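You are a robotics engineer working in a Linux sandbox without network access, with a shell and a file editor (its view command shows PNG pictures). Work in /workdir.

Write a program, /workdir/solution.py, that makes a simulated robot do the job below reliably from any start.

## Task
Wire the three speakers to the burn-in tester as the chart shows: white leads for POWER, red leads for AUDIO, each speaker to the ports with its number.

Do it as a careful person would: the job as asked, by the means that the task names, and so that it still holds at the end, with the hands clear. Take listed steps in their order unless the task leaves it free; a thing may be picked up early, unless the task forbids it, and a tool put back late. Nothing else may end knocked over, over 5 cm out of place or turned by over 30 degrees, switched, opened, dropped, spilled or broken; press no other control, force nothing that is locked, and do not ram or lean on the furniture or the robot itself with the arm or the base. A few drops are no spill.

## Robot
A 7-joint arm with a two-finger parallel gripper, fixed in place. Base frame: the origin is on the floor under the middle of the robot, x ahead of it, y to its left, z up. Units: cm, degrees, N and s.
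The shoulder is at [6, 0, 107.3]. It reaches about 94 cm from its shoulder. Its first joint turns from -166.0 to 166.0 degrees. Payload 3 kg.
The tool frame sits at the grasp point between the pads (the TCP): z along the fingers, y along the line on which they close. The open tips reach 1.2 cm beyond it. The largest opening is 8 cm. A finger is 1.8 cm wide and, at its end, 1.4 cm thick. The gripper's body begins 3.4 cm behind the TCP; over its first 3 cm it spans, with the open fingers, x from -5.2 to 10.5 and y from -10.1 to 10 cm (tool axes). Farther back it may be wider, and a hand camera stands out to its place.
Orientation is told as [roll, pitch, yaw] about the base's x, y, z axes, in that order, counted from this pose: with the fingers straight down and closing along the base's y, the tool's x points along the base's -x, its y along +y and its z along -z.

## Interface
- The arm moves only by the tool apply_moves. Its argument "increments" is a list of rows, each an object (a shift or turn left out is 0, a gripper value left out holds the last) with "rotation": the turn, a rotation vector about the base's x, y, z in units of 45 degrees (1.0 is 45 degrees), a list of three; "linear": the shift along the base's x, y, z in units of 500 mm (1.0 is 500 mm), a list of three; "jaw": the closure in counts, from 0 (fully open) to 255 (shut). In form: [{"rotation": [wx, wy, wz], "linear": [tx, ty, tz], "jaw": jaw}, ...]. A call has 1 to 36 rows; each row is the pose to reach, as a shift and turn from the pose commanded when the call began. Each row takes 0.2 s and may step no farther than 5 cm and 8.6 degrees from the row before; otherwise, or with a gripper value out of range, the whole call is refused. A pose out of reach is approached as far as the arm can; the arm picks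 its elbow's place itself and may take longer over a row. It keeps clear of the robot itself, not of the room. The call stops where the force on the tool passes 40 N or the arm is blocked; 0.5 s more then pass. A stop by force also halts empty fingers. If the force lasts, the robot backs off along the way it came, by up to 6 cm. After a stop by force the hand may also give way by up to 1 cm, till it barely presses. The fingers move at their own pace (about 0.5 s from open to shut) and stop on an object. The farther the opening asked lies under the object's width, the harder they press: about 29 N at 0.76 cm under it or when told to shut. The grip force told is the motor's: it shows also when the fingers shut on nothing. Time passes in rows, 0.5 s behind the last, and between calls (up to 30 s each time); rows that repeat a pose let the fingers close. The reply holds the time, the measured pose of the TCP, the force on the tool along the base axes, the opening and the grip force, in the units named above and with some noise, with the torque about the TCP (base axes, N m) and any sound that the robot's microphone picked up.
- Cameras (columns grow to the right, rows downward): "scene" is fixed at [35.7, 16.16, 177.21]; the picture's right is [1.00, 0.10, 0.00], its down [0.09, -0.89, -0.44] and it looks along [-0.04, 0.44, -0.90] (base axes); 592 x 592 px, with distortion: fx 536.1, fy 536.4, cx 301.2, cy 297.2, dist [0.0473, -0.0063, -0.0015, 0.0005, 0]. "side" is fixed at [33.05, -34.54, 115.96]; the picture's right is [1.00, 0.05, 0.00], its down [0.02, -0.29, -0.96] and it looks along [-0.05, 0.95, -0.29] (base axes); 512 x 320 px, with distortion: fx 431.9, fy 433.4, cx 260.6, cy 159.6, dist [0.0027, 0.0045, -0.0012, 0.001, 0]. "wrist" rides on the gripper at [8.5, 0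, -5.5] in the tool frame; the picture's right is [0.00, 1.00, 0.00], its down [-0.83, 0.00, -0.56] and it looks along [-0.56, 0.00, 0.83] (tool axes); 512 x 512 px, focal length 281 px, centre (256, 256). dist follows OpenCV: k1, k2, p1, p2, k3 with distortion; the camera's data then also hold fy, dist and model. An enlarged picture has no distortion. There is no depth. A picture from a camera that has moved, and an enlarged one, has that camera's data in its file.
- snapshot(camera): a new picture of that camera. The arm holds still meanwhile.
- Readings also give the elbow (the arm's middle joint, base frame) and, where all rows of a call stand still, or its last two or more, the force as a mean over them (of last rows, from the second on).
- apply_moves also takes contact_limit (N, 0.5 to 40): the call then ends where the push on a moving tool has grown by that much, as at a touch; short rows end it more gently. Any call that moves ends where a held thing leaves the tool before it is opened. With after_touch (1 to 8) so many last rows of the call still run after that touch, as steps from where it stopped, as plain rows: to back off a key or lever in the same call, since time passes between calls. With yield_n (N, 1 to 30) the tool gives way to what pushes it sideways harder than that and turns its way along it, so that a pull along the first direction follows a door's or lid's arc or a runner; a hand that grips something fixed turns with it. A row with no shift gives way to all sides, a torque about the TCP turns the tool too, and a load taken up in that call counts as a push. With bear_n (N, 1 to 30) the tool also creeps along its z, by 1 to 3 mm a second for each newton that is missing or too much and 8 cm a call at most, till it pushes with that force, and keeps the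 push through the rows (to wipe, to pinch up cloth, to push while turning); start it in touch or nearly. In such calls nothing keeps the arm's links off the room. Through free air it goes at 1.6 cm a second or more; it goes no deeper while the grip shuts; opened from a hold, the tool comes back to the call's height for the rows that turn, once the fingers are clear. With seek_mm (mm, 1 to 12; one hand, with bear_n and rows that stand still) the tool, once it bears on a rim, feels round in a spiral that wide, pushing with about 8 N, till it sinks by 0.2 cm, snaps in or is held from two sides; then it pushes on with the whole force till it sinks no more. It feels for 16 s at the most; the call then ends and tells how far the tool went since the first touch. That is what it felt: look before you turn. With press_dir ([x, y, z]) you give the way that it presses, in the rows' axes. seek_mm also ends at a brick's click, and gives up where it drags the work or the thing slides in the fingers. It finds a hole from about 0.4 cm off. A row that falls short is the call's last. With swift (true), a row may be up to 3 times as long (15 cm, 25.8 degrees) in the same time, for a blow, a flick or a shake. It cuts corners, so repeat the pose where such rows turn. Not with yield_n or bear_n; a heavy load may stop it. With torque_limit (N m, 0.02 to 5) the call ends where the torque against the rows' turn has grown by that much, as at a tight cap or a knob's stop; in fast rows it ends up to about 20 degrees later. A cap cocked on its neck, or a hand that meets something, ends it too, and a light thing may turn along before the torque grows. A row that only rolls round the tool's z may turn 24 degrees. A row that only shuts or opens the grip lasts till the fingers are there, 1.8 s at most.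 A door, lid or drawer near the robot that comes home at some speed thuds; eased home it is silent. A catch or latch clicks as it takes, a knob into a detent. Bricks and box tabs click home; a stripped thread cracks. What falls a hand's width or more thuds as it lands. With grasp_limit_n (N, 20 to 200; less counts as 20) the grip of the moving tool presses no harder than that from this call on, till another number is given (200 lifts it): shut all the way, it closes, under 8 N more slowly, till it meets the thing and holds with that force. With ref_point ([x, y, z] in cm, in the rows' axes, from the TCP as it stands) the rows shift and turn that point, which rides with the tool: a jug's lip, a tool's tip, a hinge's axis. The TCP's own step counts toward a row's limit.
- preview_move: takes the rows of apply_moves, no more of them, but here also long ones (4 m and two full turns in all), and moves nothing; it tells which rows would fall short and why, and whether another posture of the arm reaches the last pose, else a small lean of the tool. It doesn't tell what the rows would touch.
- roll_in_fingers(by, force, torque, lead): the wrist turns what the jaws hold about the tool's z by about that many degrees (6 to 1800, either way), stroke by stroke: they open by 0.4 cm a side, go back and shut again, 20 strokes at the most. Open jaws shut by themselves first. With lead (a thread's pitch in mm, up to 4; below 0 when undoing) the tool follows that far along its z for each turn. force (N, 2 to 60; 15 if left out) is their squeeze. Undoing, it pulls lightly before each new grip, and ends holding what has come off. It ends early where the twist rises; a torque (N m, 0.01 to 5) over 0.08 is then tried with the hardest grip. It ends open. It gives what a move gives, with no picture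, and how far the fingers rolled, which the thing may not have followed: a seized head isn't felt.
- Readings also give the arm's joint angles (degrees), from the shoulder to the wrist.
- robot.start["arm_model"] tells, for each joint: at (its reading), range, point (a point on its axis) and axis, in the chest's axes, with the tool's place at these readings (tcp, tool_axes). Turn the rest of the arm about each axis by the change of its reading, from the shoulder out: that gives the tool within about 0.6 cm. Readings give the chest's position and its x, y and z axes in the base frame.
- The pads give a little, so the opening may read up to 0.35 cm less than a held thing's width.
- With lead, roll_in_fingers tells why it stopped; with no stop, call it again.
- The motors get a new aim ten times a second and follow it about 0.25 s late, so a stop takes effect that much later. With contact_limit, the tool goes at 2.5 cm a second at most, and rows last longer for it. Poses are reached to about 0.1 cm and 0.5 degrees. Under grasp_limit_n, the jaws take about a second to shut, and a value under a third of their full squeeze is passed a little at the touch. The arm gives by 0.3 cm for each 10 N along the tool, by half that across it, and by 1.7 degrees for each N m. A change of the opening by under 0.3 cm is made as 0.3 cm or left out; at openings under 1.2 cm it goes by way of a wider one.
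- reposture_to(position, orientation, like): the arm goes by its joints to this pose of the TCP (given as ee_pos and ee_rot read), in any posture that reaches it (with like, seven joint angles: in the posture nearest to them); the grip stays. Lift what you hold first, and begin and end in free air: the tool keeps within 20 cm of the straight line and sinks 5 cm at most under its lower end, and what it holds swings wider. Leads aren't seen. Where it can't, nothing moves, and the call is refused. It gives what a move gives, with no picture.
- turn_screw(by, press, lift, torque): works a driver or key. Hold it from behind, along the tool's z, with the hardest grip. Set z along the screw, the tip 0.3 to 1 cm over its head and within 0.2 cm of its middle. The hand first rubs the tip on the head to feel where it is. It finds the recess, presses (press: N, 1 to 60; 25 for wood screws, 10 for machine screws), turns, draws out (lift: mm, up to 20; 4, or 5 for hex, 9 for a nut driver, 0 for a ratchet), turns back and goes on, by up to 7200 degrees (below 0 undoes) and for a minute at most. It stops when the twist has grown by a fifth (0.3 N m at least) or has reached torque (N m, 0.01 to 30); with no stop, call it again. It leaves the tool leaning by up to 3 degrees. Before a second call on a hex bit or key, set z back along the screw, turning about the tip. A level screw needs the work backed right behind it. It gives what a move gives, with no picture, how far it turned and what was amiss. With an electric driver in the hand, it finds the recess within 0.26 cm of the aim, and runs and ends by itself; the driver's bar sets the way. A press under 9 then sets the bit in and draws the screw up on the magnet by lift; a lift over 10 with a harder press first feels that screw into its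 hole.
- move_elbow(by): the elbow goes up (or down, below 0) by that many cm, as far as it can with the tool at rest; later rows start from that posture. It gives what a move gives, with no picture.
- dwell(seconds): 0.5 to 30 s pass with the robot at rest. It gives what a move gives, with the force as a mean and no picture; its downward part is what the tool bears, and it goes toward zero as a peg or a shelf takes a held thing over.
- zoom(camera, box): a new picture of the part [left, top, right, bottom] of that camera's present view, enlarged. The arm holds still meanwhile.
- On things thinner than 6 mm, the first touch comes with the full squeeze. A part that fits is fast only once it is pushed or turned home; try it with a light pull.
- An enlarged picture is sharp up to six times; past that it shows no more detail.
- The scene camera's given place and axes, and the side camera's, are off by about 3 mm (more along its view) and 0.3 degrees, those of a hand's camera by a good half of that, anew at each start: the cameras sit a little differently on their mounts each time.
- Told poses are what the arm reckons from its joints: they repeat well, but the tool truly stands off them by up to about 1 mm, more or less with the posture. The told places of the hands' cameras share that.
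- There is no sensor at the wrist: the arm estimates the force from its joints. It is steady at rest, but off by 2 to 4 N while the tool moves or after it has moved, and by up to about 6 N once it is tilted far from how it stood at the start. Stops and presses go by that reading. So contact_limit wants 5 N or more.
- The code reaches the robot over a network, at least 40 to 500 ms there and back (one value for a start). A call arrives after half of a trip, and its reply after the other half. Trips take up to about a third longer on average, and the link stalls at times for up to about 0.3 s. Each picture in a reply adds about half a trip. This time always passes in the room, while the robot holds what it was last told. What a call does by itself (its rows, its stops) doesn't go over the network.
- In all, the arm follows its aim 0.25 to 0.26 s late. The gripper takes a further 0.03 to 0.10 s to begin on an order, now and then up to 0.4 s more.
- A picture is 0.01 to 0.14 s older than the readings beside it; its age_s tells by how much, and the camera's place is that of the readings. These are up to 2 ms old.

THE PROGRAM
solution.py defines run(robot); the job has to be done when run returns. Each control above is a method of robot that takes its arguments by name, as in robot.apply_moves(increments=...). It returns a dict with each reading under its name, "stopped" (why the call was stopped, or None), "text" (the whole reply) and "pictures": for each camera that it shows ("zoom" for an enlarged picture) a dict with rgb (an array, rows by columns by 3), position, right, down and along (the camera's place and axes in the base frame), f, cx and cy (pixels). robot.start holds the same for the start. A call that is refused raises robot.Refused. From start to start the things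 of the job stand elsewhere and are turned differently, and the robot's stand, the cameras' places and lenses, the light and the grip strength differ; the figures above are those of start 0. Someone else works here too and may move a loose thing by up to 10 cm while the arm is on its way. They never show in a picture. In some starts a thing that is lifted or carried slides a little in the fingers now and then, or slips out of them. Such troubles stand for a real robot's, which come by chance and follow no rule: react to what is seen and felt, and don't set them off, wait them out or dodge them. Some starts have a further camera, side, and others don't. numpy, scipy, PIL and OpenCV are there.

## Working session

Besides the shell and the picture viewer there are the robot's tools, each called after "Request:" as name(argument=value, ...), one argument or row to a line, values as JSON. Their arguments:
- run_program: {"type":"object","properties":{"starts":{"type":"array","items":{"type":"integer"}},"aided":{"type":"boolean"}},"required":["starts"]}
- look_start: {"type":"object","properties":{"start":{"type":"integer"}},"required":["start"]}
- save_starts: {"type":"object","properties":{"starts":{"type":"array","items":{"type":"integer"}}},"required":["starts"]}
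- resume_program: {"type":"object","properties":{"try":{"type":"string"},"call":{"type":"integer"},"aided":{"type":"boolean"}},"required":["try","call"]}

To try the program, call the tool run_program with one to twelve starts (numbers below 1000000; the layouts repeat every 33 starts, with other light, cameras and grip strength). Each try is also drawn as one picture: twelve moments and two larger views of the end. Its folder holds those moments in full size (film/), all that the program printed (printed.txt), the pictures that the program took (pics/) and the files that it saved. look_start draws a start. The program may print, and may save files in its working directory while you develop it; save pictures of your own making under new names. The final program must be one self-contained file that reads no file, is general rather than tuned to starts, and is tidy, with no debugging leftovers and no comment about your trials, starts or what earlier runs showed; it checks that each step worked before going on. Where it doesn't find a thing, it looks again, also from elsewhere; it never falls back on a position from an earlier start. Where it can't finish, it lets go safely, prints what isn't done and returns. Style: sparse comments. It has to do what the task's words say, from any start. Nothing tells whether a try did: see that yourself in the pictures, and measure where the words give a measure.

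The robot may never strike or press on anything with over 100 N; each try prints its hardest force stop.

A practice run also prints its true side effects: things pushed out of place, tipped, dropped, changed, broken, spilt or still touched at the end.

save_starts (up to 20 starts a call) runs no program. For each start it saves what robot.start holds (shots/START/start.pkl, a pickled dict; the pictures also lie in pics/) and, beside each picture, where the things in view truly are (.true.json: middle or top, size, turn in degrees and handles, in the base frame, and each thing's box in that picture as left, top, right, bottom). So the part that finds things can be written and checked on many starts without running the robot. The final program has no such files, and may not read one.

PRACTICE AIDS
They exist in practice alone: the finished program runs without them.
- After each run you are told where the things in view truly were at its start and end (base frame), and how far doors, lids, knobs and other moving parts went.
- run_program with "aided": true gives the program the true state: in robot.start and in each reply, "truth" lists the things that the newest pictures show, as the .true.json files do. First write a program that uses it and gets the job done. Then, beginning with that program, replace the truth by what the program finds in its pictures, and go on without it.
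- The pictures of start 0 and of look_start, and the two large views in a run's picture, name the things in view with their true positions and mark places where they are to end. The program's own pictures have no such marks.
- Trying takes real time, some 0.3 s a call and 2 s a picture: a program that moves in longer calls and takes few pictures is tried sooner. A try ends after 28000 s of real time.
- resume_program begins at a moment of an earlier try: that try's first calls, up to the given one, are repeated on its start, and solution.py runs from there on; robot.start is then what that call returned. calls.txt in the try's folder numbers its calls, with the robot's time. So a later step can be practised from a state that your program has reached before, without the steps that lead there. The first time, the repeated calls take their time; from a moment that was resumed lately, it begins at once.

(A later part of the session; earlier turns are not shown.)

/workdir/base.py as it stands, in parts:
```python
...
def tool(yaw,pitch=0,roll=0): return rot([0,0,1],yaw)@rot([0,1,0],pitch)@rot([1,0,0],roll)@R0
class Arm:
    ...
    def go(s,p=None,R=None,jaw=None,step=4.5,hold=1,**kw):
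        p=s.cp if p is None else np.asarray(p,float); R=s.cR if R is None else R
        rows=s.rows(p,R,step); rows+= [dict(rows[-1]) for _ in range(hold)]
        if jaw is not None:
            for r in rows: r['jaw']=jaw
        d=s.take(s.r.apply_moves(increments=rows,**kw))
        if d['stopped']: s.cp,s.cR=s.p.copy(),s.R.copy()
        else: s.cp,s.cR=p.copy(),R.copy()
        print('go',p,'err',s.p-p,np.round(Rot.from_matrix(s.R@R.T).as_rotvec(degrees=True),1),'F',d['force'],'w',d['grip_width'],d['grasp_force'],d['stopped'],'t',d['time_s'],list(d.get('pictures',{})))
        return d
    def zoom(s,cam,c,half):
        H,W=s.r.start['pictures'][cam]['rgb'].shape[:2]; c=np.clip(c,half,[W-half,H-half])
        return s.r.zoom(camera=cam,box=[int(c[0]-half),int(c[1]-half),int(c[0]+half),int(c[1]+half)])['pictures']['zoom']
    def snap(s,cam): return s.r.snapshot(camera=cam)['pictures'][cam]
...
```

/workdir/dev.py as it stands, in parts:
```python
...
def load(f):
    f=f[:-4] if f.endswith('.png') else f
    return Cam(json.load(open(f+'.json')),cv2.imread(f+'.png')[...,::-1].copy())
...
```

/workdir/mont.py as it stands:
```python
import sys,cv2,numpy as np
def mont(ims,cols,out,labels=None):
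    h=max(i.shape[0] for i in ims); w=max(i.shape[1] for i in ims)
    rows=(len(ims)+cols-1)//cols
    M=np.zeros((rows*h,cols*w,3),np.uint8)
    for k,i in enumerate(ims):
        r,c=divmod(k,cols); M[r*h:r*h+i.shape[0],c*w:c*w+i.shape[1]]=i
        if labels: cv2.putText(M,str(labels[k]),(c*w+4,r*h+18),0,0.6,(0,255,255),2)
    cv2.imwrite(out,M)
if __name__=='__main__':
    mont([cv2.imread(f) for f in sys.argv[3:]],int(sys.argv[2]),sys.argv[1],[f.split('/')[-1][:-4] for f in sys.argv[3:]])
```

View /workdir/v/a.png

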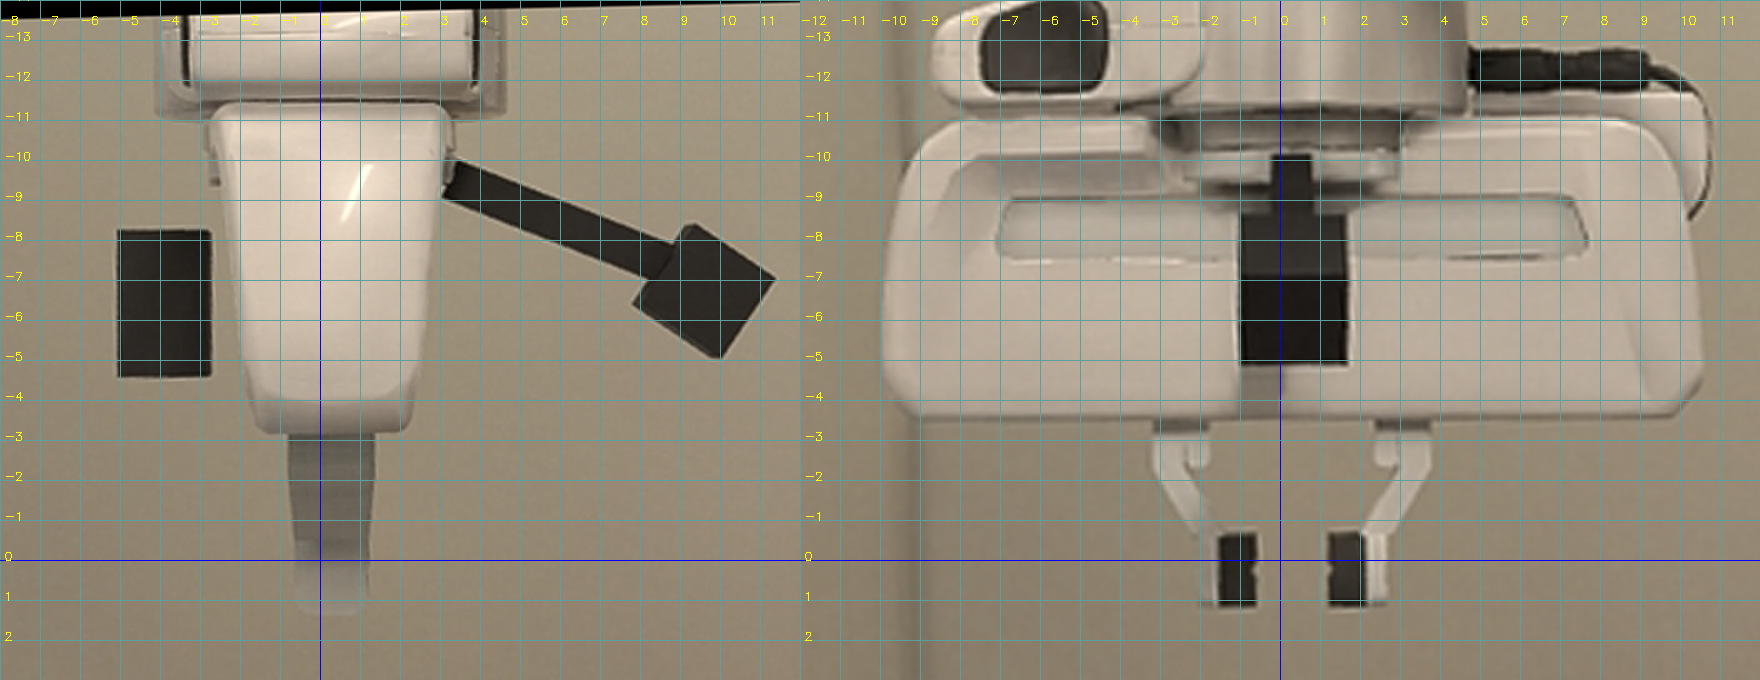

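```bash
cd /workdir; cat > exp.py <<'E'
import itertools
from scipy.optimize import least_squares
class Cam:
    def __init__(s,d,rgb=None):
        s.p=np.array(d['position'],float); R=np.array([d['right'],d['down'],d['along']],float)
        u,_,v=np.linalg.svd(R); s.R=u@v
        s.K=np.array([[d['f'],0,d['cx']],[0,d.get('fy',d['f']),d['cy']],[0,0,1.]])
        s.D=np.array(d.get('dist',[0]*5),float); s.rgb=d.get('rgb',rgb)
    def proj(s,P):
        P=np.asarray(P,float); q=(P.reshape(-1,3)-s.p)@s.R.T
        return (q[:,:2]/q[:,2:]*s.K[0,0]+s.K[:2,2]).reshape(P.shape[:-1]+(2,))
    def ray(s,uv):
        uv=np.asarray(uv,float); n=cv2.undistortPoints(uv.reshape(-1,1,2),s.K,s.D).reshape(-1,2)
        return (np.c_[n,np.ones(len(n))]@s.R).reshape(uv.shape[:-1]+(3,))
    def onz(s,uv,z):
        r=s.ray(uv); return s.p+r*((z-s.p[2])/r[...,2])[...,None]
def warp(c,o,a,b,ra,rb,res):
    A,B=np.meshgrid(np.arange(ra[0],ra[1],res*np.sign(ra[1]-ra[0])),np.arange(rb[0],rb[1],res*np.sign(rb[1]-rb[0])))
    P=np.asarray(o)+A[...,None]*np.asarray(a)+B[...,None]*np.asarray(b)
    uv=c.proj(P).astype(np.float32)
    return cv2.remap(c.rgb,uv[...,0],uv[...,1],cv2.INTER_CUBIC)
Z=np.array([0,0,1.])
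def coarse(pics):
    for cam in pics:
        c=Cam(pics[cam]); h=cv2.cvtColor(c.rgb,cv2.COLOR_RGB2HSV)
        m=((h[...,0]>7)&(h[...,0]<20)&(h[...,1]>140)&(h[...,2]>110)).astype(np.uint8)
        N,L,S,C=cv2.connectedComponentsWithStats(m)
        P=[c.onz(C[i],89.3) for i in range(1,N) if S[i,4]>8]
        best=None
        for a,b,e in itertools.permutations(P,3):
            err=abs(np.linalg.norm(a-e)-22.4)+np.linalg.norm(a+e-2*b)
            r=(e-a)/np.linalg.norm(e-a); f=np.cross([0,0,1],r)
            if f@b>0 and err<3 and (best is None or err<best[0]): best=(err,b,r,f)
        if best:
            err,b,r,f=best; o=b+1.7*r-2.6*f; o[2]=74
            return o,np.degrees(np.arctan2(f[1],f[0]))
class W:
    def __init__(s,robot):
        s.a=Arm(robot); s.o,s.yaw=coarse(robot.start['pictures']); s.set()
    def set(s):
        s.f=np.array([np.cos(np.radians(s.yaw)),np.sin(np.radians(s.yaw)),0]); s.r=np.cross(s.f,Z); s.M=np.c_[s.r,s.f,Z]
    def P(s,*q): return s.o+s.M@np.array(q,float)
    def L(s,P): return (np.asarray(P)-s.o)@s.M
    def R(s,psi,th): return tool(s.yaw+psi,-th)
    def hole(s,c,P,wh,rng=1.0):
        res=.02; im=warp(c,P,s.r,Z,(-rng-1,rng+1),(rng+1,-rng-1),res)[...,0].astype(np.float32)
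        n=50; x,y=np.meshgrid(np.arange(-n,n+1)*res,np.arange(-n,n+1)*res)
        d=np.maximum(abs(x)-wh[0]/2,abs(y)-wh[1]/2) if wh[0]!=wh[1] else np.hypot(x,y)-wh[0]/2
        T=np.clip(d/.04+.5,0,1).astype(np.float32)
        m=cv2.matchTemplate(im,T,cv2.TM_CCOEFF_NORMED); _,v,_,l=cv2.minMaxLoc(m)
        return P+s.r*(l[0]*res-rng)+Z*(rng-l[1]*res),v
    def fine(s):
        obs=[]
        for u in (-9,0,9):
            s.a.go(s.P(u,-9,9),s.R(0,25),jaw=0); w=Cam(s.a.snap('wrist'))
            for uu in (-9,0,9):
                if abs(uu-u)>10: continue
                c=Cam(s.a.zoom('wrist',w.proj(s.P(uu,0,6)),100))
                for k,(q,wh) in PORTS.items():
                    uv=c.proj(s.P(*q))
                    if uv.min()>50 and uv.max()<460:
                        P,v=s.hole(c,s.P(*q),wh)
                        if v>.7: obs.append((k,c,c.proj(P)))
        def res(x,keys):
            s.o=x[:3]; s.yaw=x[3]; s.set()
            return np.concatenate([c.proj(s.P(*PORTS[k][0]))-uv for k,c,uv in obs if k[0] in keys])
        x=least_squares(res,np.r_[s.o,s.yaw],args=('PA',),loss='soft_l1').x; print(x,res(x,'PA').std())
        s.ports={}
        for k in PORTS:
            ob=[(c,uv) for kk,c,uv in obs if kk==k]
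            g=least_squares(lambda P:np.r_[np.concatenate([c.proj(P)-uv for c,uv in ob]+[[]]),(P-s.P(*PORTS[k][0]))*1],s.P(*PORTS[k][0]))
            s.ports[k]=g.x; print(k,len(ob),s.L(g.x))
PORTS={}
for i in range(3):
    PORTS['P%d'%(i+1)]=((-13.1+4.6*i,0,2.8),(1.3,.55)); PORTS['A%d'%(i+1)]=((3.9+4.6*i,0,2.8),(.45,.45))
    PORTS['p%d'%(i+1)]=((11.2*(i-1)-1.9,0,9.6),(.95,.38)); PORTS['a%d'%(i+1)]=((11.2*(i-1)+1.9,0,9.6),(.45,.45))
E
cat base.py exp.py > solution.py; cat >> solution.py <<'E'
def run(robot):
    w=W(robot); a=w.a
    a.go(w.P(0,-14,30),w.R(0,0))
    w.fine()
    a.go(w.P(0,-14,20),w.R(0,0))
    a.go(w.P(3,-17,44),w.R(0,-15)); a.snap('wrist'); truth=None
    for x in (128,384): a.zoom('wrist',(x,160),128)
    for x in (85,256,427):
        for y in (85,256): a.zoom('wrist',(x,y),85)
    d=robot.snapshot(camera='wrist')
    for t in d['truth']['things'] if isinstance(d['truth'],dict) else d['truth']:
        if 'plug' in t['name']: print(t['name'],t['centre'],w.L(t['centre']),t['yaw'],t['yaw']+90-w.yaw)
    import pickle; pickle.dump((w.o,w.yaw,w.ports),open('/workdir/w32.pkl','wb'))
    a.go(w.P(-5,-18,12),w.R(90,0),jaw=0); a.zoom('wrist',(128,370),43); a.zoom('wrist',(384,370),43)
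    a.go(jaw=215); a.zoom('wrist',(256,370),43)
E
```

```text
(no output)
```

Request:
run_program(
  starts=[32],
  aided=true,
)

```text
start 32: the program ran to its end; ended at 16 s after 31 calls; force stops 0; side effects: none; picture: runs/006_start32/film.png
truly, at the start (base frame, cm): white power lead middle [36.5, 46.0, 74.2]; wide white plug middle [35.7, 61.1, 74.4], turned 3.0 degrees; slim white plug middle [37.2, 31.0, 74.4], turned -177.0 degrees; red audio lead middle [39.8, 6.3, 74.2]; red plug middle [38.4, 21.6, 74.5], turned 5.0 degrees; red plug middle [41.1, -9.1, 74.5], turned -175.0 degrees; white power lead middle [41.4, 47.3, 74.2]; wide white plug middle [41.9, 62.4, 74.4], turned -2.0 degrees; slim white plug middle [40.8, 32.2, 74.4], turned 178.0 degrees; red audio lead middle [43.4, 15.4, 74.2]; red plug middle [44.0, 30.7, 74.5], turned -2.0 degrees; red plug middle [42.7, 0.0, 74.5], turned 178.0 degrees; white power lead middle [53.5, 48.6, 74.2]; wide white plug middle [59.3, 62.6, 74.4], turned -23.0 degrees; slim white plug middle [47.7, 34.8, 74.4], turned 157.0 degrees; red audio lead middle [49.1, 8.0, 74.2]
truly, at the end (base frame, cm): white power lead middle [36.5, 46.0, 74.2]; wide white plug middle [35.7, 61.1, 74.4], turned 3.0 degrees; slim white plug middle [37.2, 31.0, 74.4], turned -177.0 degrees; red audio lead middle [39.8, 6.3, 74.2]; red plug middle [38.4, 21.6, 74.5], turned 5.0 degrees; red plug middle [41.1, -9.1, 74.5], turned -175.0 degrees; white power lead middle [41.4, 47.3, 74.2]; wide white plug middle [41.9, 62.4, 74.4], turned -2.0 degrees; slim white plug middle [40.8, 32.2, 74.4], turned 178.0 degrees; red audio lead middle [43.4, 15.4, 74.2]; red plug middle [44.0, 30.7, 74.5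], turned -2.0 degrees; red plug middle [42.7, 0.0, 74.5], turned 178.0 degrees; white power lead middle [53.5, 48.6, 74.2]; wide white plug middle [59.3, 62.6, 74.4], turned -23.0 degrees; slim white plug middle [47.7, 34.8, 74.4], turned 157.0 degrees; red audio lead middle [49.1, 8.0, 74.2]
go [ 45.47  29.24 104.  ] err [-0.03  0.01 -0.05] [ 0.1  0.  -0.1] F [0.1, 0.3, -0.7] w 8.0 0.1 None t 1.8 []
go [50.45 38.24 83.  ] err [-0.   -0.04 -0.01] [-0.1 -0.1  0.2] F [0.7, -0.3, -3.3] w 8.0 0.1 None t 3.7 []
go [50.47 29.24 83.  ] err [-0.04 -0.02 -0.02] [ 0.  -0.1  0.3] F [0.1, 0.3, -0.8] w 8.0 0.1 None t 5.2 []
go [50.48 20.24 83.  ] err [ 0.02 -0.01  0.06] [ 0.  -0.1  0.3] F [-1.3, 1.6, -2.4] w 8.0 0.1 None t 6.7 []
[59.57 28.8  74.18 -0.31] 0.5573733979117108
P1 2 [-13.09  -0.03   2.83]
A1 4 [3.9  0.02 2.79]
p1 1 [-13.1    0.     9.63]
a1 1 [-9.28  0.    9.61]
P2 2 [-8.5   0.    2.81]
A2 2 [ 8.5  -0.04  2.81]
p2 1 [-1.85  0.    9.62]
a2 1 [ 1.95 -0.01  9.6 ]
P3 4 [-3.89 -0.02  2.81]
A3 2 [13.08 -0.    2.79]
p3 1 [ 9.32 -0.    9.6 ]
a3 1 [13.12 -0.01  9.58]
go [45.57 28.87 94.18] err [-0.03  0.02 -0.03] [-0.2  0.2  0.2] F [0.7, -0.7, -1.1] w 8.0 0.1 None t 8.8 []
go [ 42.55  25.89 118.18] err [-0.03  0.03  0.02] [-0.  -0.1  0.1] F [1.0, 0.0, -0.8] w 8.0 0.1 None t 10.8 []
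wide white plug [35.7, 61.1, 74.4] [-32.18 -24.04   0.22] 3.0 93.30676133353745
slim white plug [37.2, 31.0, 74.4] [ -2.08 -22.38   0.22] -177.0 -86.69323866646255
red plug [38.4, 21.6, 74.5] [  7.31 -21.13   0.32] 5.0 95.30676133353745
red plug [41.1, -9.1, 74.5] [ 37.99 -18.27   0.32] -175.0 -84.69323866646255
wide white plug [41.9, 62.4, 74.4] [-33.51 -17.85   0.22] -2.0 88.30676133353745
slim white plug [40.8, 32.2, 74.4] [ -3.3  -18.79   0.22] 178.0 268.30676133353745
red plug [44.0, 30.7, 74.5] [ -1.82 -15.58   0.32] -2.0 88.30676133353745
red plug [42.7, 0.0, 74.5] [ 28.89 -16.72   0.32] 178.0 268.30676133353745
wide white plug [59.3, 62.6, 74.4] [-33.8   -0.45   0.22] -23.0 67.30676133353745
slim white plug [47.7, 34.8, 74.4] [ -5.94 -11.9    0.22] 157.0 247.30676133353745
go [41.6  33.89 86.18] err [-0.03 -0.04 -0.04] [0.2 0.1 0.1] F [1.3, -0.3, -1.5] w 8.0 0.0 None t 14.9 []
go [41.6  33.89 86.18] err [-0.02 -0.02 -0.03] [0.2 0.1 0.1] F [1.5, -0.1, -1.2] w 1.31 0.0 None t 16.4 []
```

```bash
cd /workdir; cd runs/006_start32/pics; ls *.png | tr '\n' ' '; python3 ../../../mont.py ../../../v/a.png 3 $(ls *.png | tail -13 | grep -v wrist | tail -9)
```

```text
000_scene.png 000_side.png 000_wrist.png 003_wrist.png 004_zoom.png 005_zoom.png 008_wrist.png 009_zoom.png 010_zoom.png 011_zoom.png 013_wrist.png 014_zoom.png 015_zoom.png 019_wrist.png 020_zoom.png 021_zoom.png 022_zoom.png 023_zoom.png 024_zoom.png 025_zoom.png 026_zoom.png 027_zoom.png 028_wrist.png 030_zoom.png 031_zoom.png 034_zoom.png 
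```

View /workdir/v/a.png

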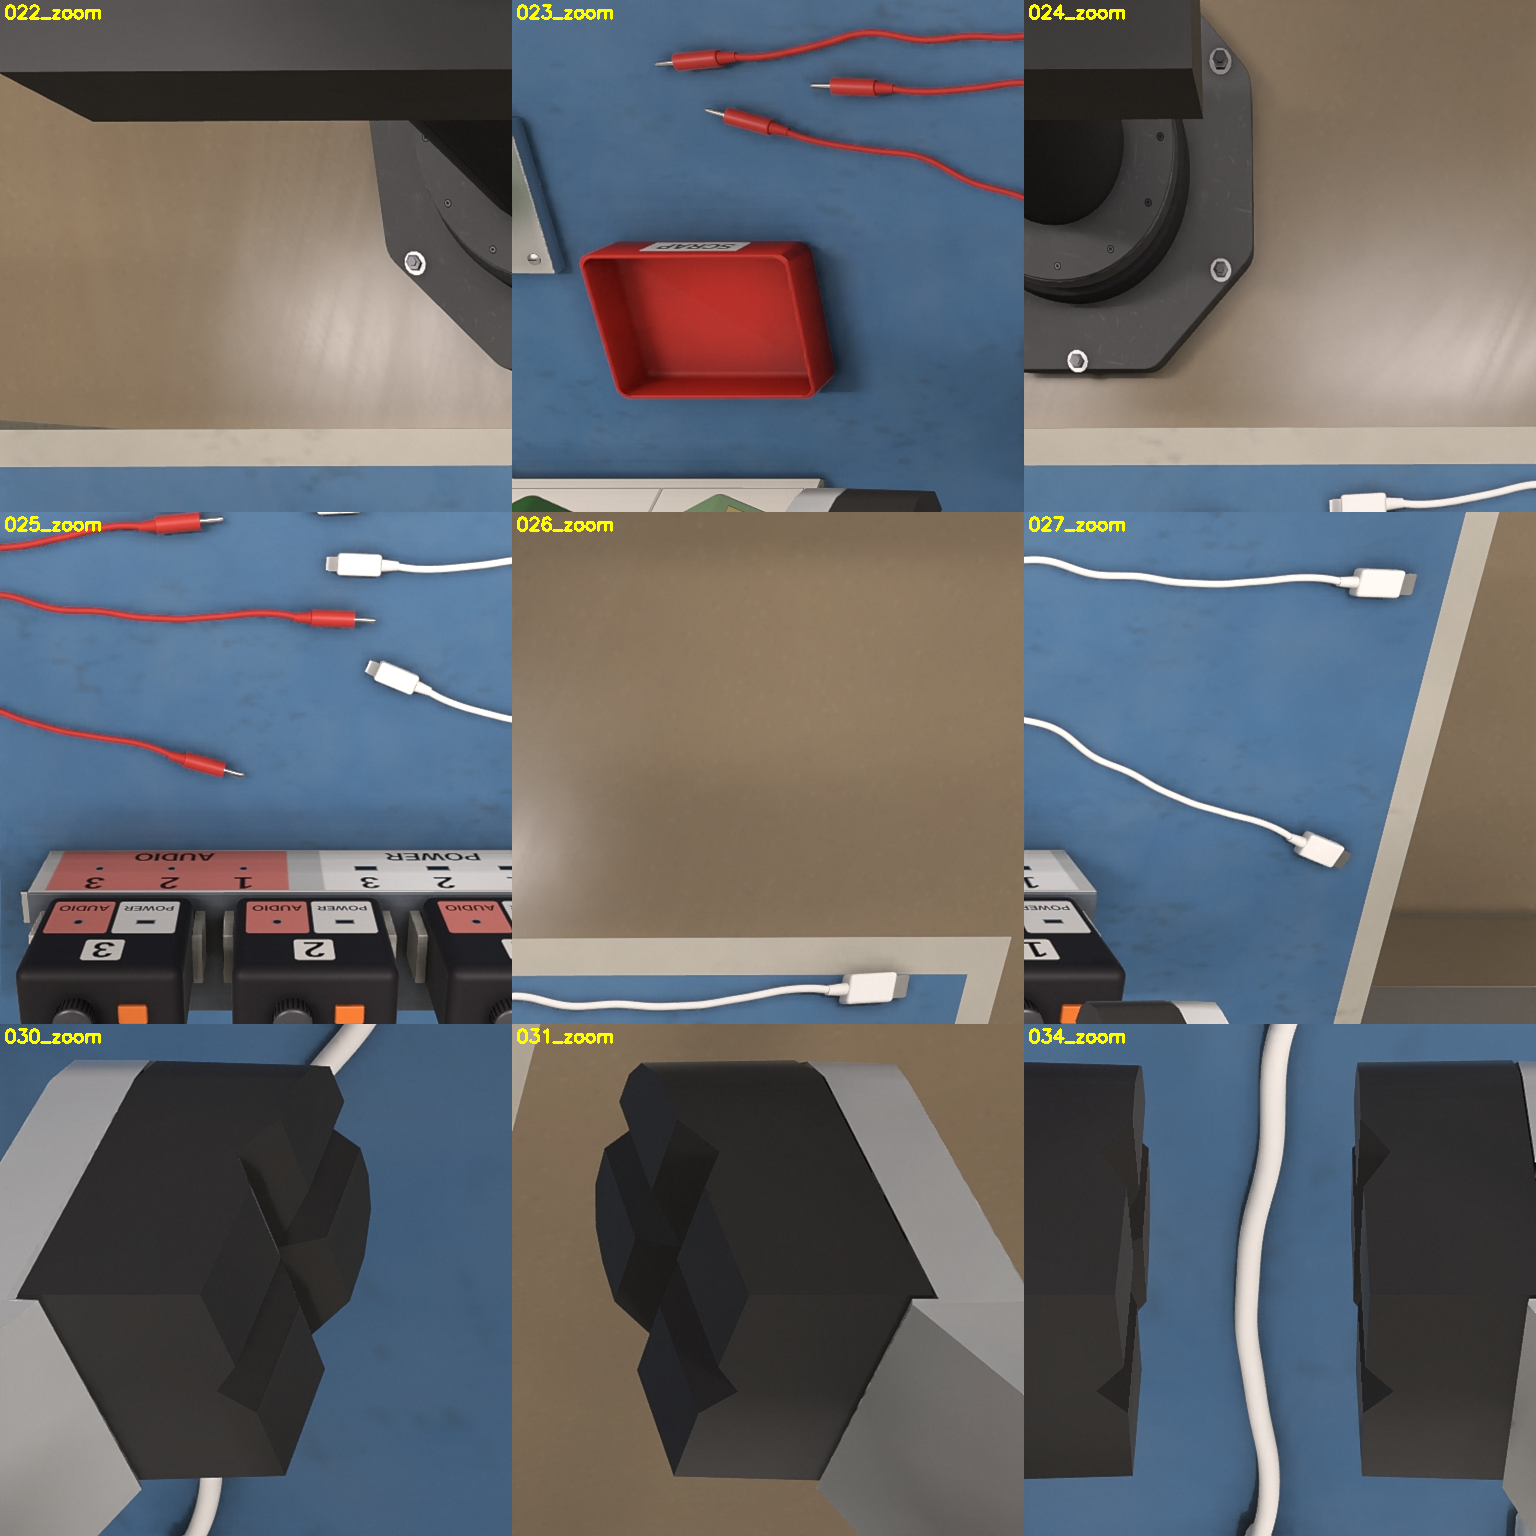

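```bash
cd /workdir; cat >> exp.py <<'E'
def jaw(w): return int(round(255*(1-w/8.1)))
def quick(robot,f='/workdir/w32.pkl'):
    import pickle
    w=W.__new__(W); w.a=Arm(robot); w.o,w.yaw,w.ports=pickle.load(open(f,'rb')); w.set(); return w
def plugs(w):
    d=w.a.r.snapshot(camera='scene')['truth']+w.a.r.snapshot(camera='wrist')['truth']+w.a.r.snapshot(camera='side')['truth']
    out={}
    for t in d:
        if 'plug' in t['name']: out[tuple(t['centre'])]=(t['name'][0],w.L(t['centre']),(t['yaw']+90-w.yaw+180)%360-180,t['tilt'],t['foot_top_z'])
    return list(out.values())
def look(w,cams=('side','scene'),half=(18,22)):
    a=w.a
    for c,h in zip(cams,half): a.zoom(c,proj(a.r.start['pictures'][c],a.p),h*2)
E
cat base.py exp.py > solution.py; cat >> solution.py <<'E'
def run(robot):
    w=quick(robot); a=w.a
    th=31; s=2.25
    c=np.array([44.0,30.7,0]); psi=88.3; R=w.R(psi,th); h=-R[:,0].copy(); h[2]=0; h/=np.linalg.norm(h)
    G=c+h*(1.1-s)
    a.go(G+Z*92,R,jaw=jaw(2.6)); a.go(G+Z*79); a.snap('wrist'); a.go(G+Z*76.2)
    a.go(G+Z*75,contact_limit=6,step=.15,hold=0); z0=a.p[2]
    a.go(G+Z*(z0+.02)); a.go(jaw=255,hold=3); a.zoom('wrist',(256,350),50); look(w)
    a.go(G+Z*80); a.zoom('wrist',(256,350),50); look(w)
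    print([p for p in plugs(w) if p[0]=='r'], w.L(a.p))
    dz=z0+.02-74.55
    port=w.ports['A1']; T=port-w.f*(s+1.4)+Z*dz
    a.go(T-w.f*8+Z*2,w.R(0,th)); a.go(T-w.f*1.5); a.zoom('wrist',(256,350),50); look(w)
    print([p for p in plugs(w) if p[0]=='r'], w.L(a.p))
    a.go(T-w.f*.3)
    for k in range(12):
        d=a.go(T+w.f*(-.1+.2*k),hold=2); print('   depth',(a.p-T)@w.f,'F',np.array(d['force'])@w.M, [l for l in d['text'].split('\n') if 'ound' in l or 'click' in l])
        if np.array(d['force'])@w.f<-28: break
    a.zoom('wrist',(256,350),50); look(w)
    a.go(a.p-w.f*.1); a.go(jaw=jaw(2.2),hold=2); a.go(a.cp+Z*6-w.f*3); a.snap('wrist');look(w)
    a.go(a.cp+Z*15); a.snap('wrist')
    print([p for p in plugs(w) if p[0]=='r'], w.L(port))
E
```

```text
(no output)
```

Request:
run_program(
  starts=[32],
  aided=true,
)

```text
start 32: the program ran to its end; ended at 38 s after 52 calls; force stops 1, the hardest at 79 N; side effects: none; picture: runs/007_start32/film.png
truly, at the start (base frame, cm): white power lead middle [36.5, 46.0, 74.2]; wide white plug middle [35.7, 61.1, 74.4], turned 3.0 degrees; slim white plug middle [37.2, 31.0, 74.4], turned -177.0 degrees; red audio lead middle [39.8, 6.3, 74.2]; red plug middle [38.4, 21.6, 74.5], turned 5.0 degrees; red plug middle [41.1, -9.1, 74.5], turned -175.0 degrees; white power lead middle [41.4, 47.3, 74.2]; wide white plug middle [41.9, 62.4, 74.4], turned -2.0 degrees; slim white plug middle [40.8, 32.2, 74.4], turned 178.0 degrees; red audio lead middle [43.4, 15.4, 74.2]; red plug middle [44.0, 30.7, 74.5], turned -2.0 degrees; red plug middle [42.7, 0.0, 74.5], turned 178.0 degrees; white power lead middle [53.5, 48.6, 74.2]; wide white plug middle [59.3, 62.6, 74.4], turned -23.0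 degrees; slim white plug middle [47.7, 34.8, 74.4], turned 157.0 degrees; red audio lead middle [49.1, 8.0, 74.2]
truly, at the end (base frame, cm): white power lead middle [36.5, 46.0, 74.2]; wide white plug middle [35.7, 61.1, 74.4], turned 3.0 degrees; slim white plug middle [37.2, 31.0, 74.4], turned -177.0 degrees; red audio lead middle [39.8, 6.3, 74.2]; red plug middle [38.4, 21.6, 74.5], turned 5.0 degrees; red plug middle [41.1, -9.1, 74.5], turned -175.0 degrees; white power lead middle [41.4, 47.3, 74.2]; wide white plug middle [41.9, 62.4, 74.4], turned -2.0 degrees; slim white plug middle [40.8, 32.2, 74.4], turned 178.0 degrees; red audio lead middle [47.4, 17.0, 75.2]; red plug middle [58.3, 25.1, 77.0], turned -91.0 degrees; red plug middle [42.3, 3.0, 74.5], turned 168.0 degrees; white power lead middle [53.5, 48.6, 74.2]; wide white plug middle [59.3, 62.6, 74.4], turned -23.0 degrees; slim white plug middle [47.7, 34.8, 74.4], turned 157.0 degrees; red audio lead middle [49.1, 8.0, 74.2]
[]
   depth 0.2674854853222314 F [-3.48 -2.82 -2.6 ] []
go [56.42 24.91 78.03] err [-0.03  0.09  0.04] [ 0.1 -0.   0.3] F [-3.4, 4.5, -2.8] w 0.86 31.3 None t 22.2 []
   depth 0.46769677759089223 F [-4.48 -3.42 -2.8 ] []
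go [56.62 24.91 78.03] err [-0.05  0.1   0.03] [ 0.1 -0.1  0.3] F [-3.6, 3.8, -2.3] w 0.86 31.0 None t 23.4 []
   depth 0.6476406580260644 F [-3.78 -3.62 -2.3 ] []
go [56.82 24.91 78.03] err [-0.15  0.11  0.04] [ 0.1 -0.   0.3] F [-6.4, 2.7, -2.2] w 0.86 30.9 None t 24.6 []
   depth 0.7475856850691212 F [-2.67 -6.41 -2.2 ] []
go [57.02 24.91 78.03] err [-0.22  0.1   0.03] [0.1 0.1 0.2] F [-9.5, 2.5, -3.1] w 0.83 31.1 None t 25.7 []
   depth 0.8776373615283983 F [-2.45 -9.51 -3.1 ] []
go [57.22 24.9  78.03] err [-0.37  0.1   0.03] [0.  0.2 0.1] F [-13.0, 1.7, -2.4] w 0.83 30.6 None t 26.9 []
   depth 0.9276901845955671 F [ -1.63 -13.01  -2.4 ] []
go [57.42 24.9  78.03] err [-0.39  0.12  0.03] [0.  0.3 0.1] F [-13.5, 2.0, -2.5] w 0.83 31.2 None t 28.0 []
   depth 1.1075805253336481 F [ -1.93 -13.51  -2.5 ] []
go [57.62 24.9  78.03] err [-0.37  0.12  0.05] [0.  0.3 0.1] F [-14.0, 2.1, -2.7] w 0.83 30.6 None t 29.2 []
   depth 1.3275773721619692 F [ -2.03 -14.01  -2.7 ] []
go [57.82 24.9  78.03] err [-0.52  0.1   0.06] [-0.1  0.4  0.1] F [-17.6, 1.1, -2.2] w 0.83 30.7 None t 30.3 []
   depth 1.377683734926222 F [ -1.01 -17.61  -2.2 ] []
go [58.02 24.9  78.03] err [-0.55  0.28  0.27] [-2.3 -2.3  0.5] F [-18.0, 4.8, 3.2] w 0.96 30.7 stopped in row 3: the force on the tool passed its limit at 79 N (the readings are from after the stop); the commanded pose is now the measured one t 31.9 []
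   depth 1.5467175838368306 F [ -4.7  -18.03   3.2 ] []
go [57.37 25.18 78.3 ] err [ 0.23 -0.08  0.04] [ 1.   0.2 -0.4] F [0.4, -1.5, -3.7] w 0.86 31.1 None t 33.1 []
go [57.37 25.18 78.3 ] err [ 0.15 -0.    0.01] [ 1.   0.2 -0.5] F [-1.3, -0.6, -2.8] w 2.18 0.0 None t 34.5 []
go [54.37 25.2  84.3 ] err [ 0.05 -0.06  0.02] [ 1.1  0.2 -0.5] F [-0.5, 2.0, -1.8] w 2.18 0.0 None t 35.6 []
go [54.37 25.2  99.3 ] err [ 0.07 -0.05  0.05] [ 1.1  0.3 -0.5] F [-0.3, 2.3, -4.0] w 2.18 0.0 None t 37.4 []
[('r', array([  7.31, -21.13,   0.32]), np.float64(95.30676133353745), 90, [74.0, 75.0]), ('r', array([ 37.99, -18.27,   0.32]), np.float64(-84.69323866646255), 90, [74.0, 75.0]), ('r', array([ 3.7 , -1.25,  2.82]), np.float64(-0.6932386664625483), 91, [76.4, 77.6]), ('r', array([ 25.89, -17.13,   0.32]), np.float64(-101.69323866646255), 90, [73.9, 75.1])] [3.9  0.02 2.79]
```

```bash
cd /workdir; head -24 runs/007_start32/printed.txt | cut -c1-400 | sed 's/np.float64//g'; cd runs/007_start32/pics; ls *.png | tr '\n' ' '; python3 ../../../mont.py ../../../v/a.png 4 $(ls *zoom.png | head -12) $(ls *wrist.png | tail -3| head -2) $(ls *zoom.png | tail -2)
```

```text
go [43.96 29.55 92.  ] err [0.03 0.01 0.03] [ 0.3 -0.2  0. ] F [2.2, -0.2, -0.7] w 2.56 0.0 None t 3.2 []
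go [43.96 29.55 79.  ] err [ 0.03 -0.02 -0.03] [-0.  -0.  -0.1] F [0.8, -0.6, -2.1] w 2.56 0.1 None t 4.5 []
go [43.96 29.55 76.2 ] err [ 0.   -0.01 -0.05] [ 0.   0.1 -0. ] F [0.6, 0.7, -0.4] w 2.56 0.1 None t 5.5 []
go [43.96 29.55 75.  ] err [-0.04 -0.02  0.59] [ 0.   0.1 -0. ] F [0.4, 1.1, -0.4] w 2.56 0.1 stopped in row 7: the force on the tool changed by as much as was asked; the commanded pose now lies on the row's line, as far along as the tool got t 7.4 []
go [43.96 29.55 75.61] err [-0.04 -0.01 -0.02] [-0.  -0.1 -0.1] F [0.2, 1.1, -0.1] w 2.56 0.1 None t 8.4 []
go [43.96 29.55 75.61] err [ 0.06 -0.    0.  ] [-0.1 -0.1 -0.1] F [0.5, 0.4, -0.5] w 0.86 30.8 None t 9.9 []
go [43.96 29.55 80.  ] err [ 0.06 -0.02 -0.02] [0. 0. 0.] F [0.6, -0.4, -1.0] w 0.86 31.0 None t 11.1 []
[('r', array([  7.31, -21.13,   0.32]), (95.30676133353745), 90, [74.0, 75.0]), ('r', array([ 37.99, -18.27,   0.32]), (-84.69323866646255), 90, [74.0, 75.0]), ('r', array([ -1.82, -15.58,   4.72]), (88.30676133353745), 90, [78.4, 79.4]), ('r', array([ 28.39, -16.72,   0.32]), (-92.69323866646255), 90, [74.0, 75.0])] [ -0.65 -15.55   5.8 ]
go [47.92 24.95 80.03] err [ 0.02 -0.01 -0.03] [-0.  -0.1  0. ] F [-0.5, 0.4, -2.2] w 0.83 30.4 None t 15.0 []
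go [54.42 24.92 78.03] err [ 0.04 -0.02  0.04] [-0.  -0.2 -0.1] F [-0.7, 1.4, -3.9] w 0.83 31.4 None t 16.2 []
[('r', array([  7.31, -21.13,   0.32]), (95.30676133353745), 90, [74.0, 75.0]), ('r', array([ 37.99, -18.27,   0.32]), (-84.69323866646255), 90, [74.0, 75.0]), ('r', array([ 3.92, -3.95,  2.72]), (0.3067613335374517), 90, [76.4, 77.4]), ('r', array([ 27.39, -17.22,   0.32]), (-93.69323866646255), 90, [73.9, 75.1])] [ 3.92 -5.09  3.89]
go [55.62 24.91 78.03] err [ 0.09 -0.01  0.03] [-0.  -0.1 -0.1] F [0.6, 1.5, -3.2] w 0.86 31.1 None t 17.6 []
go [55.82 24.91 78.03] err [ 0.01 -0.01  0.01] [-0.  -0.1 -0.1] F [-0.3, 1.5, -3.4] w 0.83 31.1 None t 18.8 []
   depth -0.09175979918301813 F [-1.5  -0.31 -3.4 ] []
go [56.02 24.91 78.03] err [-0.02  0.06  0.  ] [-0.  -0.1  0. ] F [-2.2, 2.7, -3.2] w 0.86 31.2 None t 19.9 []
   depth 0.07786298639559396 F [-2.69 -2.21 -3.2 ] []
go [56.22 24.91 78.03] err [-0.03  0.13  0.02] [ 0.1 -0.1  0.2] F [-2.8, 3.5, -2.6] w 0.86 30.8 None t 21.1 []
   depth 0.2674854853222314 F [-3.48 -2.82 -2.6 ] []
go [56.42 24.91 78.03] err [-0.03  0.09  0.04] [ 0.1 -0.   0.3] F [-3.4, 4.5, -2.8] w 0.86 31.3 None t 22.2 []
   depth 0.46769677759089223 F [-4.48 -3.42 -2.8 ] []
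go [56.62 24.91 78.03] err [-0.05  0.1   0.03] [ 0.1 -0.1  0.3] F [-3.6, 3.8, -2.3] w 0.86 31.0 None t 23.4 []
   depth 0.6476406580260644 F [-3.78 -3.62 -2.3 ] []
go [56.82 24.91 78.03] err [-0.15  0.11  0.04] [ 0.1 -0.   0.3] F [-6.4, 2.7, -2.2] w 0.86 30.9 None t 24.6 []
   depth 0.7475856850691212 F [-2.67 -6.41 -2.2 ] []
000_scene.png 000_side.png 000_wrist.png 003_wrist.png 009_zoom.png 010_zoom.png 011_zoom.png 014_zoom.png 015_zoom.png 016_zoom.png 017_scene.png 018_wrist.png 019_side.png 022_zoom.png 023_zoom.png 024_zoom.png 025_scene.png 026_wrist.png 027_side.png 043_zoom.png 044_zoom.png 045_zoom.png 050_wrist.png 051_zoom.png 052_zoom.png 054_wrist.png 055_scene.png 056_wrist.png 057_side.png 
```

View /workdir/v/a.png

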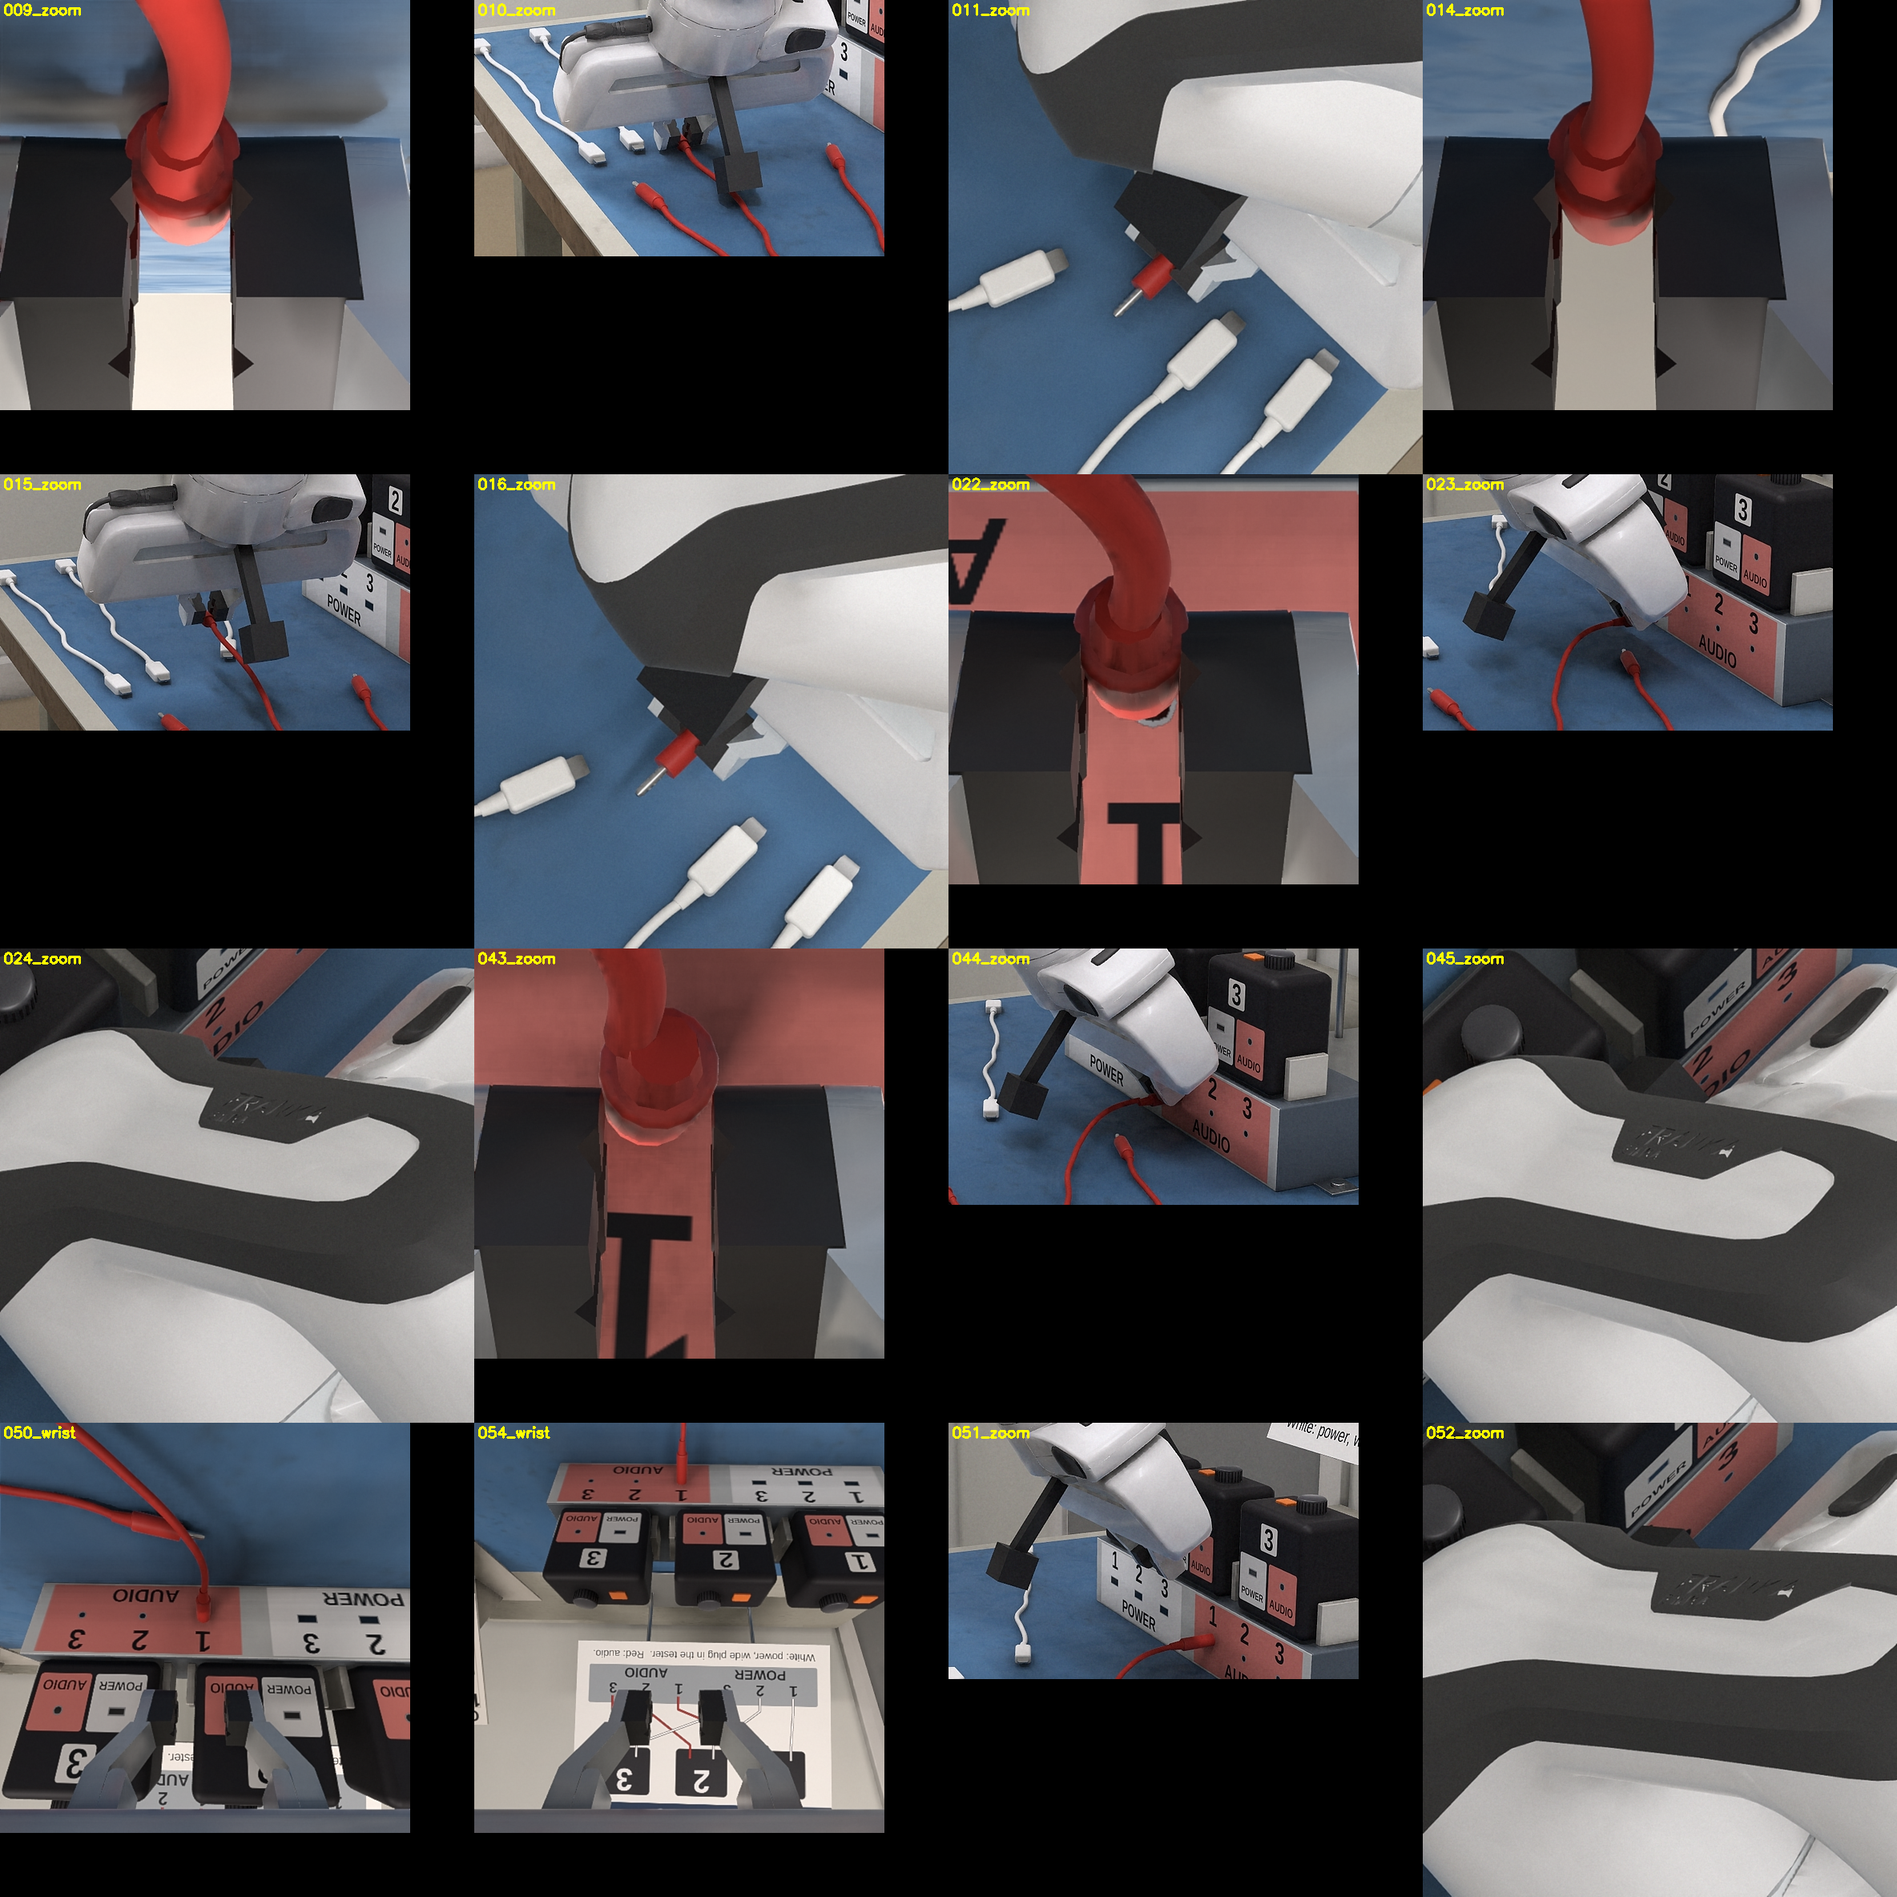

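```bash
cd /workdir; cat >> exp.py <<'E'
def extra(d): return [l for l in d['text'].split('\n') if l.split(':')[0] not in ('time_s','ee_pos','ee_rot','force','wrist_torque','grip_width','grasp_force','joint angles','elbow','chest position','chest axes',"joints allow a turn about the tool's z of")]
def pl(w,k): print(' | '.join('%s %s %.0f t%d'%(p[0],p[1],p[2],p[3]) for p in plugs(w) if p[0] in k),' TCP',w.L(w.a.p))
def pick(w,c,psi,th,s,front,wd):
    a=w.a; R=w.R(psi,th); h=-R[:,0].copy(); h[2]=0; h/=np.linalg.norm(h)
    G=np.r_[c,0]+h*(front-s)
    a.go(G+Z*92,R,jaw=jaw(wd+1.4)); a.go(G+Z*76.2)
    a.go(G+Z*75,contact_limit=6,step=.15,hold=0); z0=a.p[2]
    a.go(G+Z*(z0+.02)); a.go(jaw=255,hold=3); a.go(G+Z*80); return z0+.02-74.08-{1.04:.52,1.6:.45,1.2:.4}[wd]
def push(w,T,d0,d1,st=.1,lim=28):
    a=w.a; a.quiet=True
    for x in np.arange(d0,d1,st):
        d=a.go(T+w.f*x,hold=2); print('   cmd %.2f'%x,'at',(a.p-T)@w.M,'F',np.array(d['force'])@w.M,'M',np.array(d['wrist_torque'])@w.M,d['grip_width'], extra(d))
        if np.array(d['force'])@w.f<-lim or d['stopped']: break
    a.quiet=False
E
sed -i "s/        print('go',p/        if not getattr(s,'quiet',0): print('go',p/" base.py
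cat base.py exp.py > solution.py; cat >> solution.py <<'E'
def run(robot):
    w=quick(robot); a=w.a
    th=31; s=2.3
    dz=pick(w,[44.0,30.7],88.3,th,s,1.1,1.04)
    port=w.ports['A1']-w.r*.19-w.f*.15+Z*.08; T=port-w.f*(s+1.4)+Z*dz
    a.go(T-w.f*8+Z*2,w.R(0,th+1.5)); a.go(T-w.f*.5); pl(w,'r')
    push(w,T,-.1,2.6)
    a.zoom('wrist',(256,350),50); look(w); pl(w,'r')
    a.go(a.p-w.f*.1); a.go(jaw=jaw(2.2),hold=2); a.go(a.cp+Z*6-w.f*3); a.snap('wrist');look(w)
    a.go(a.cp+Z*15); pl(w,'r')
E
```

```text
(no output)
```

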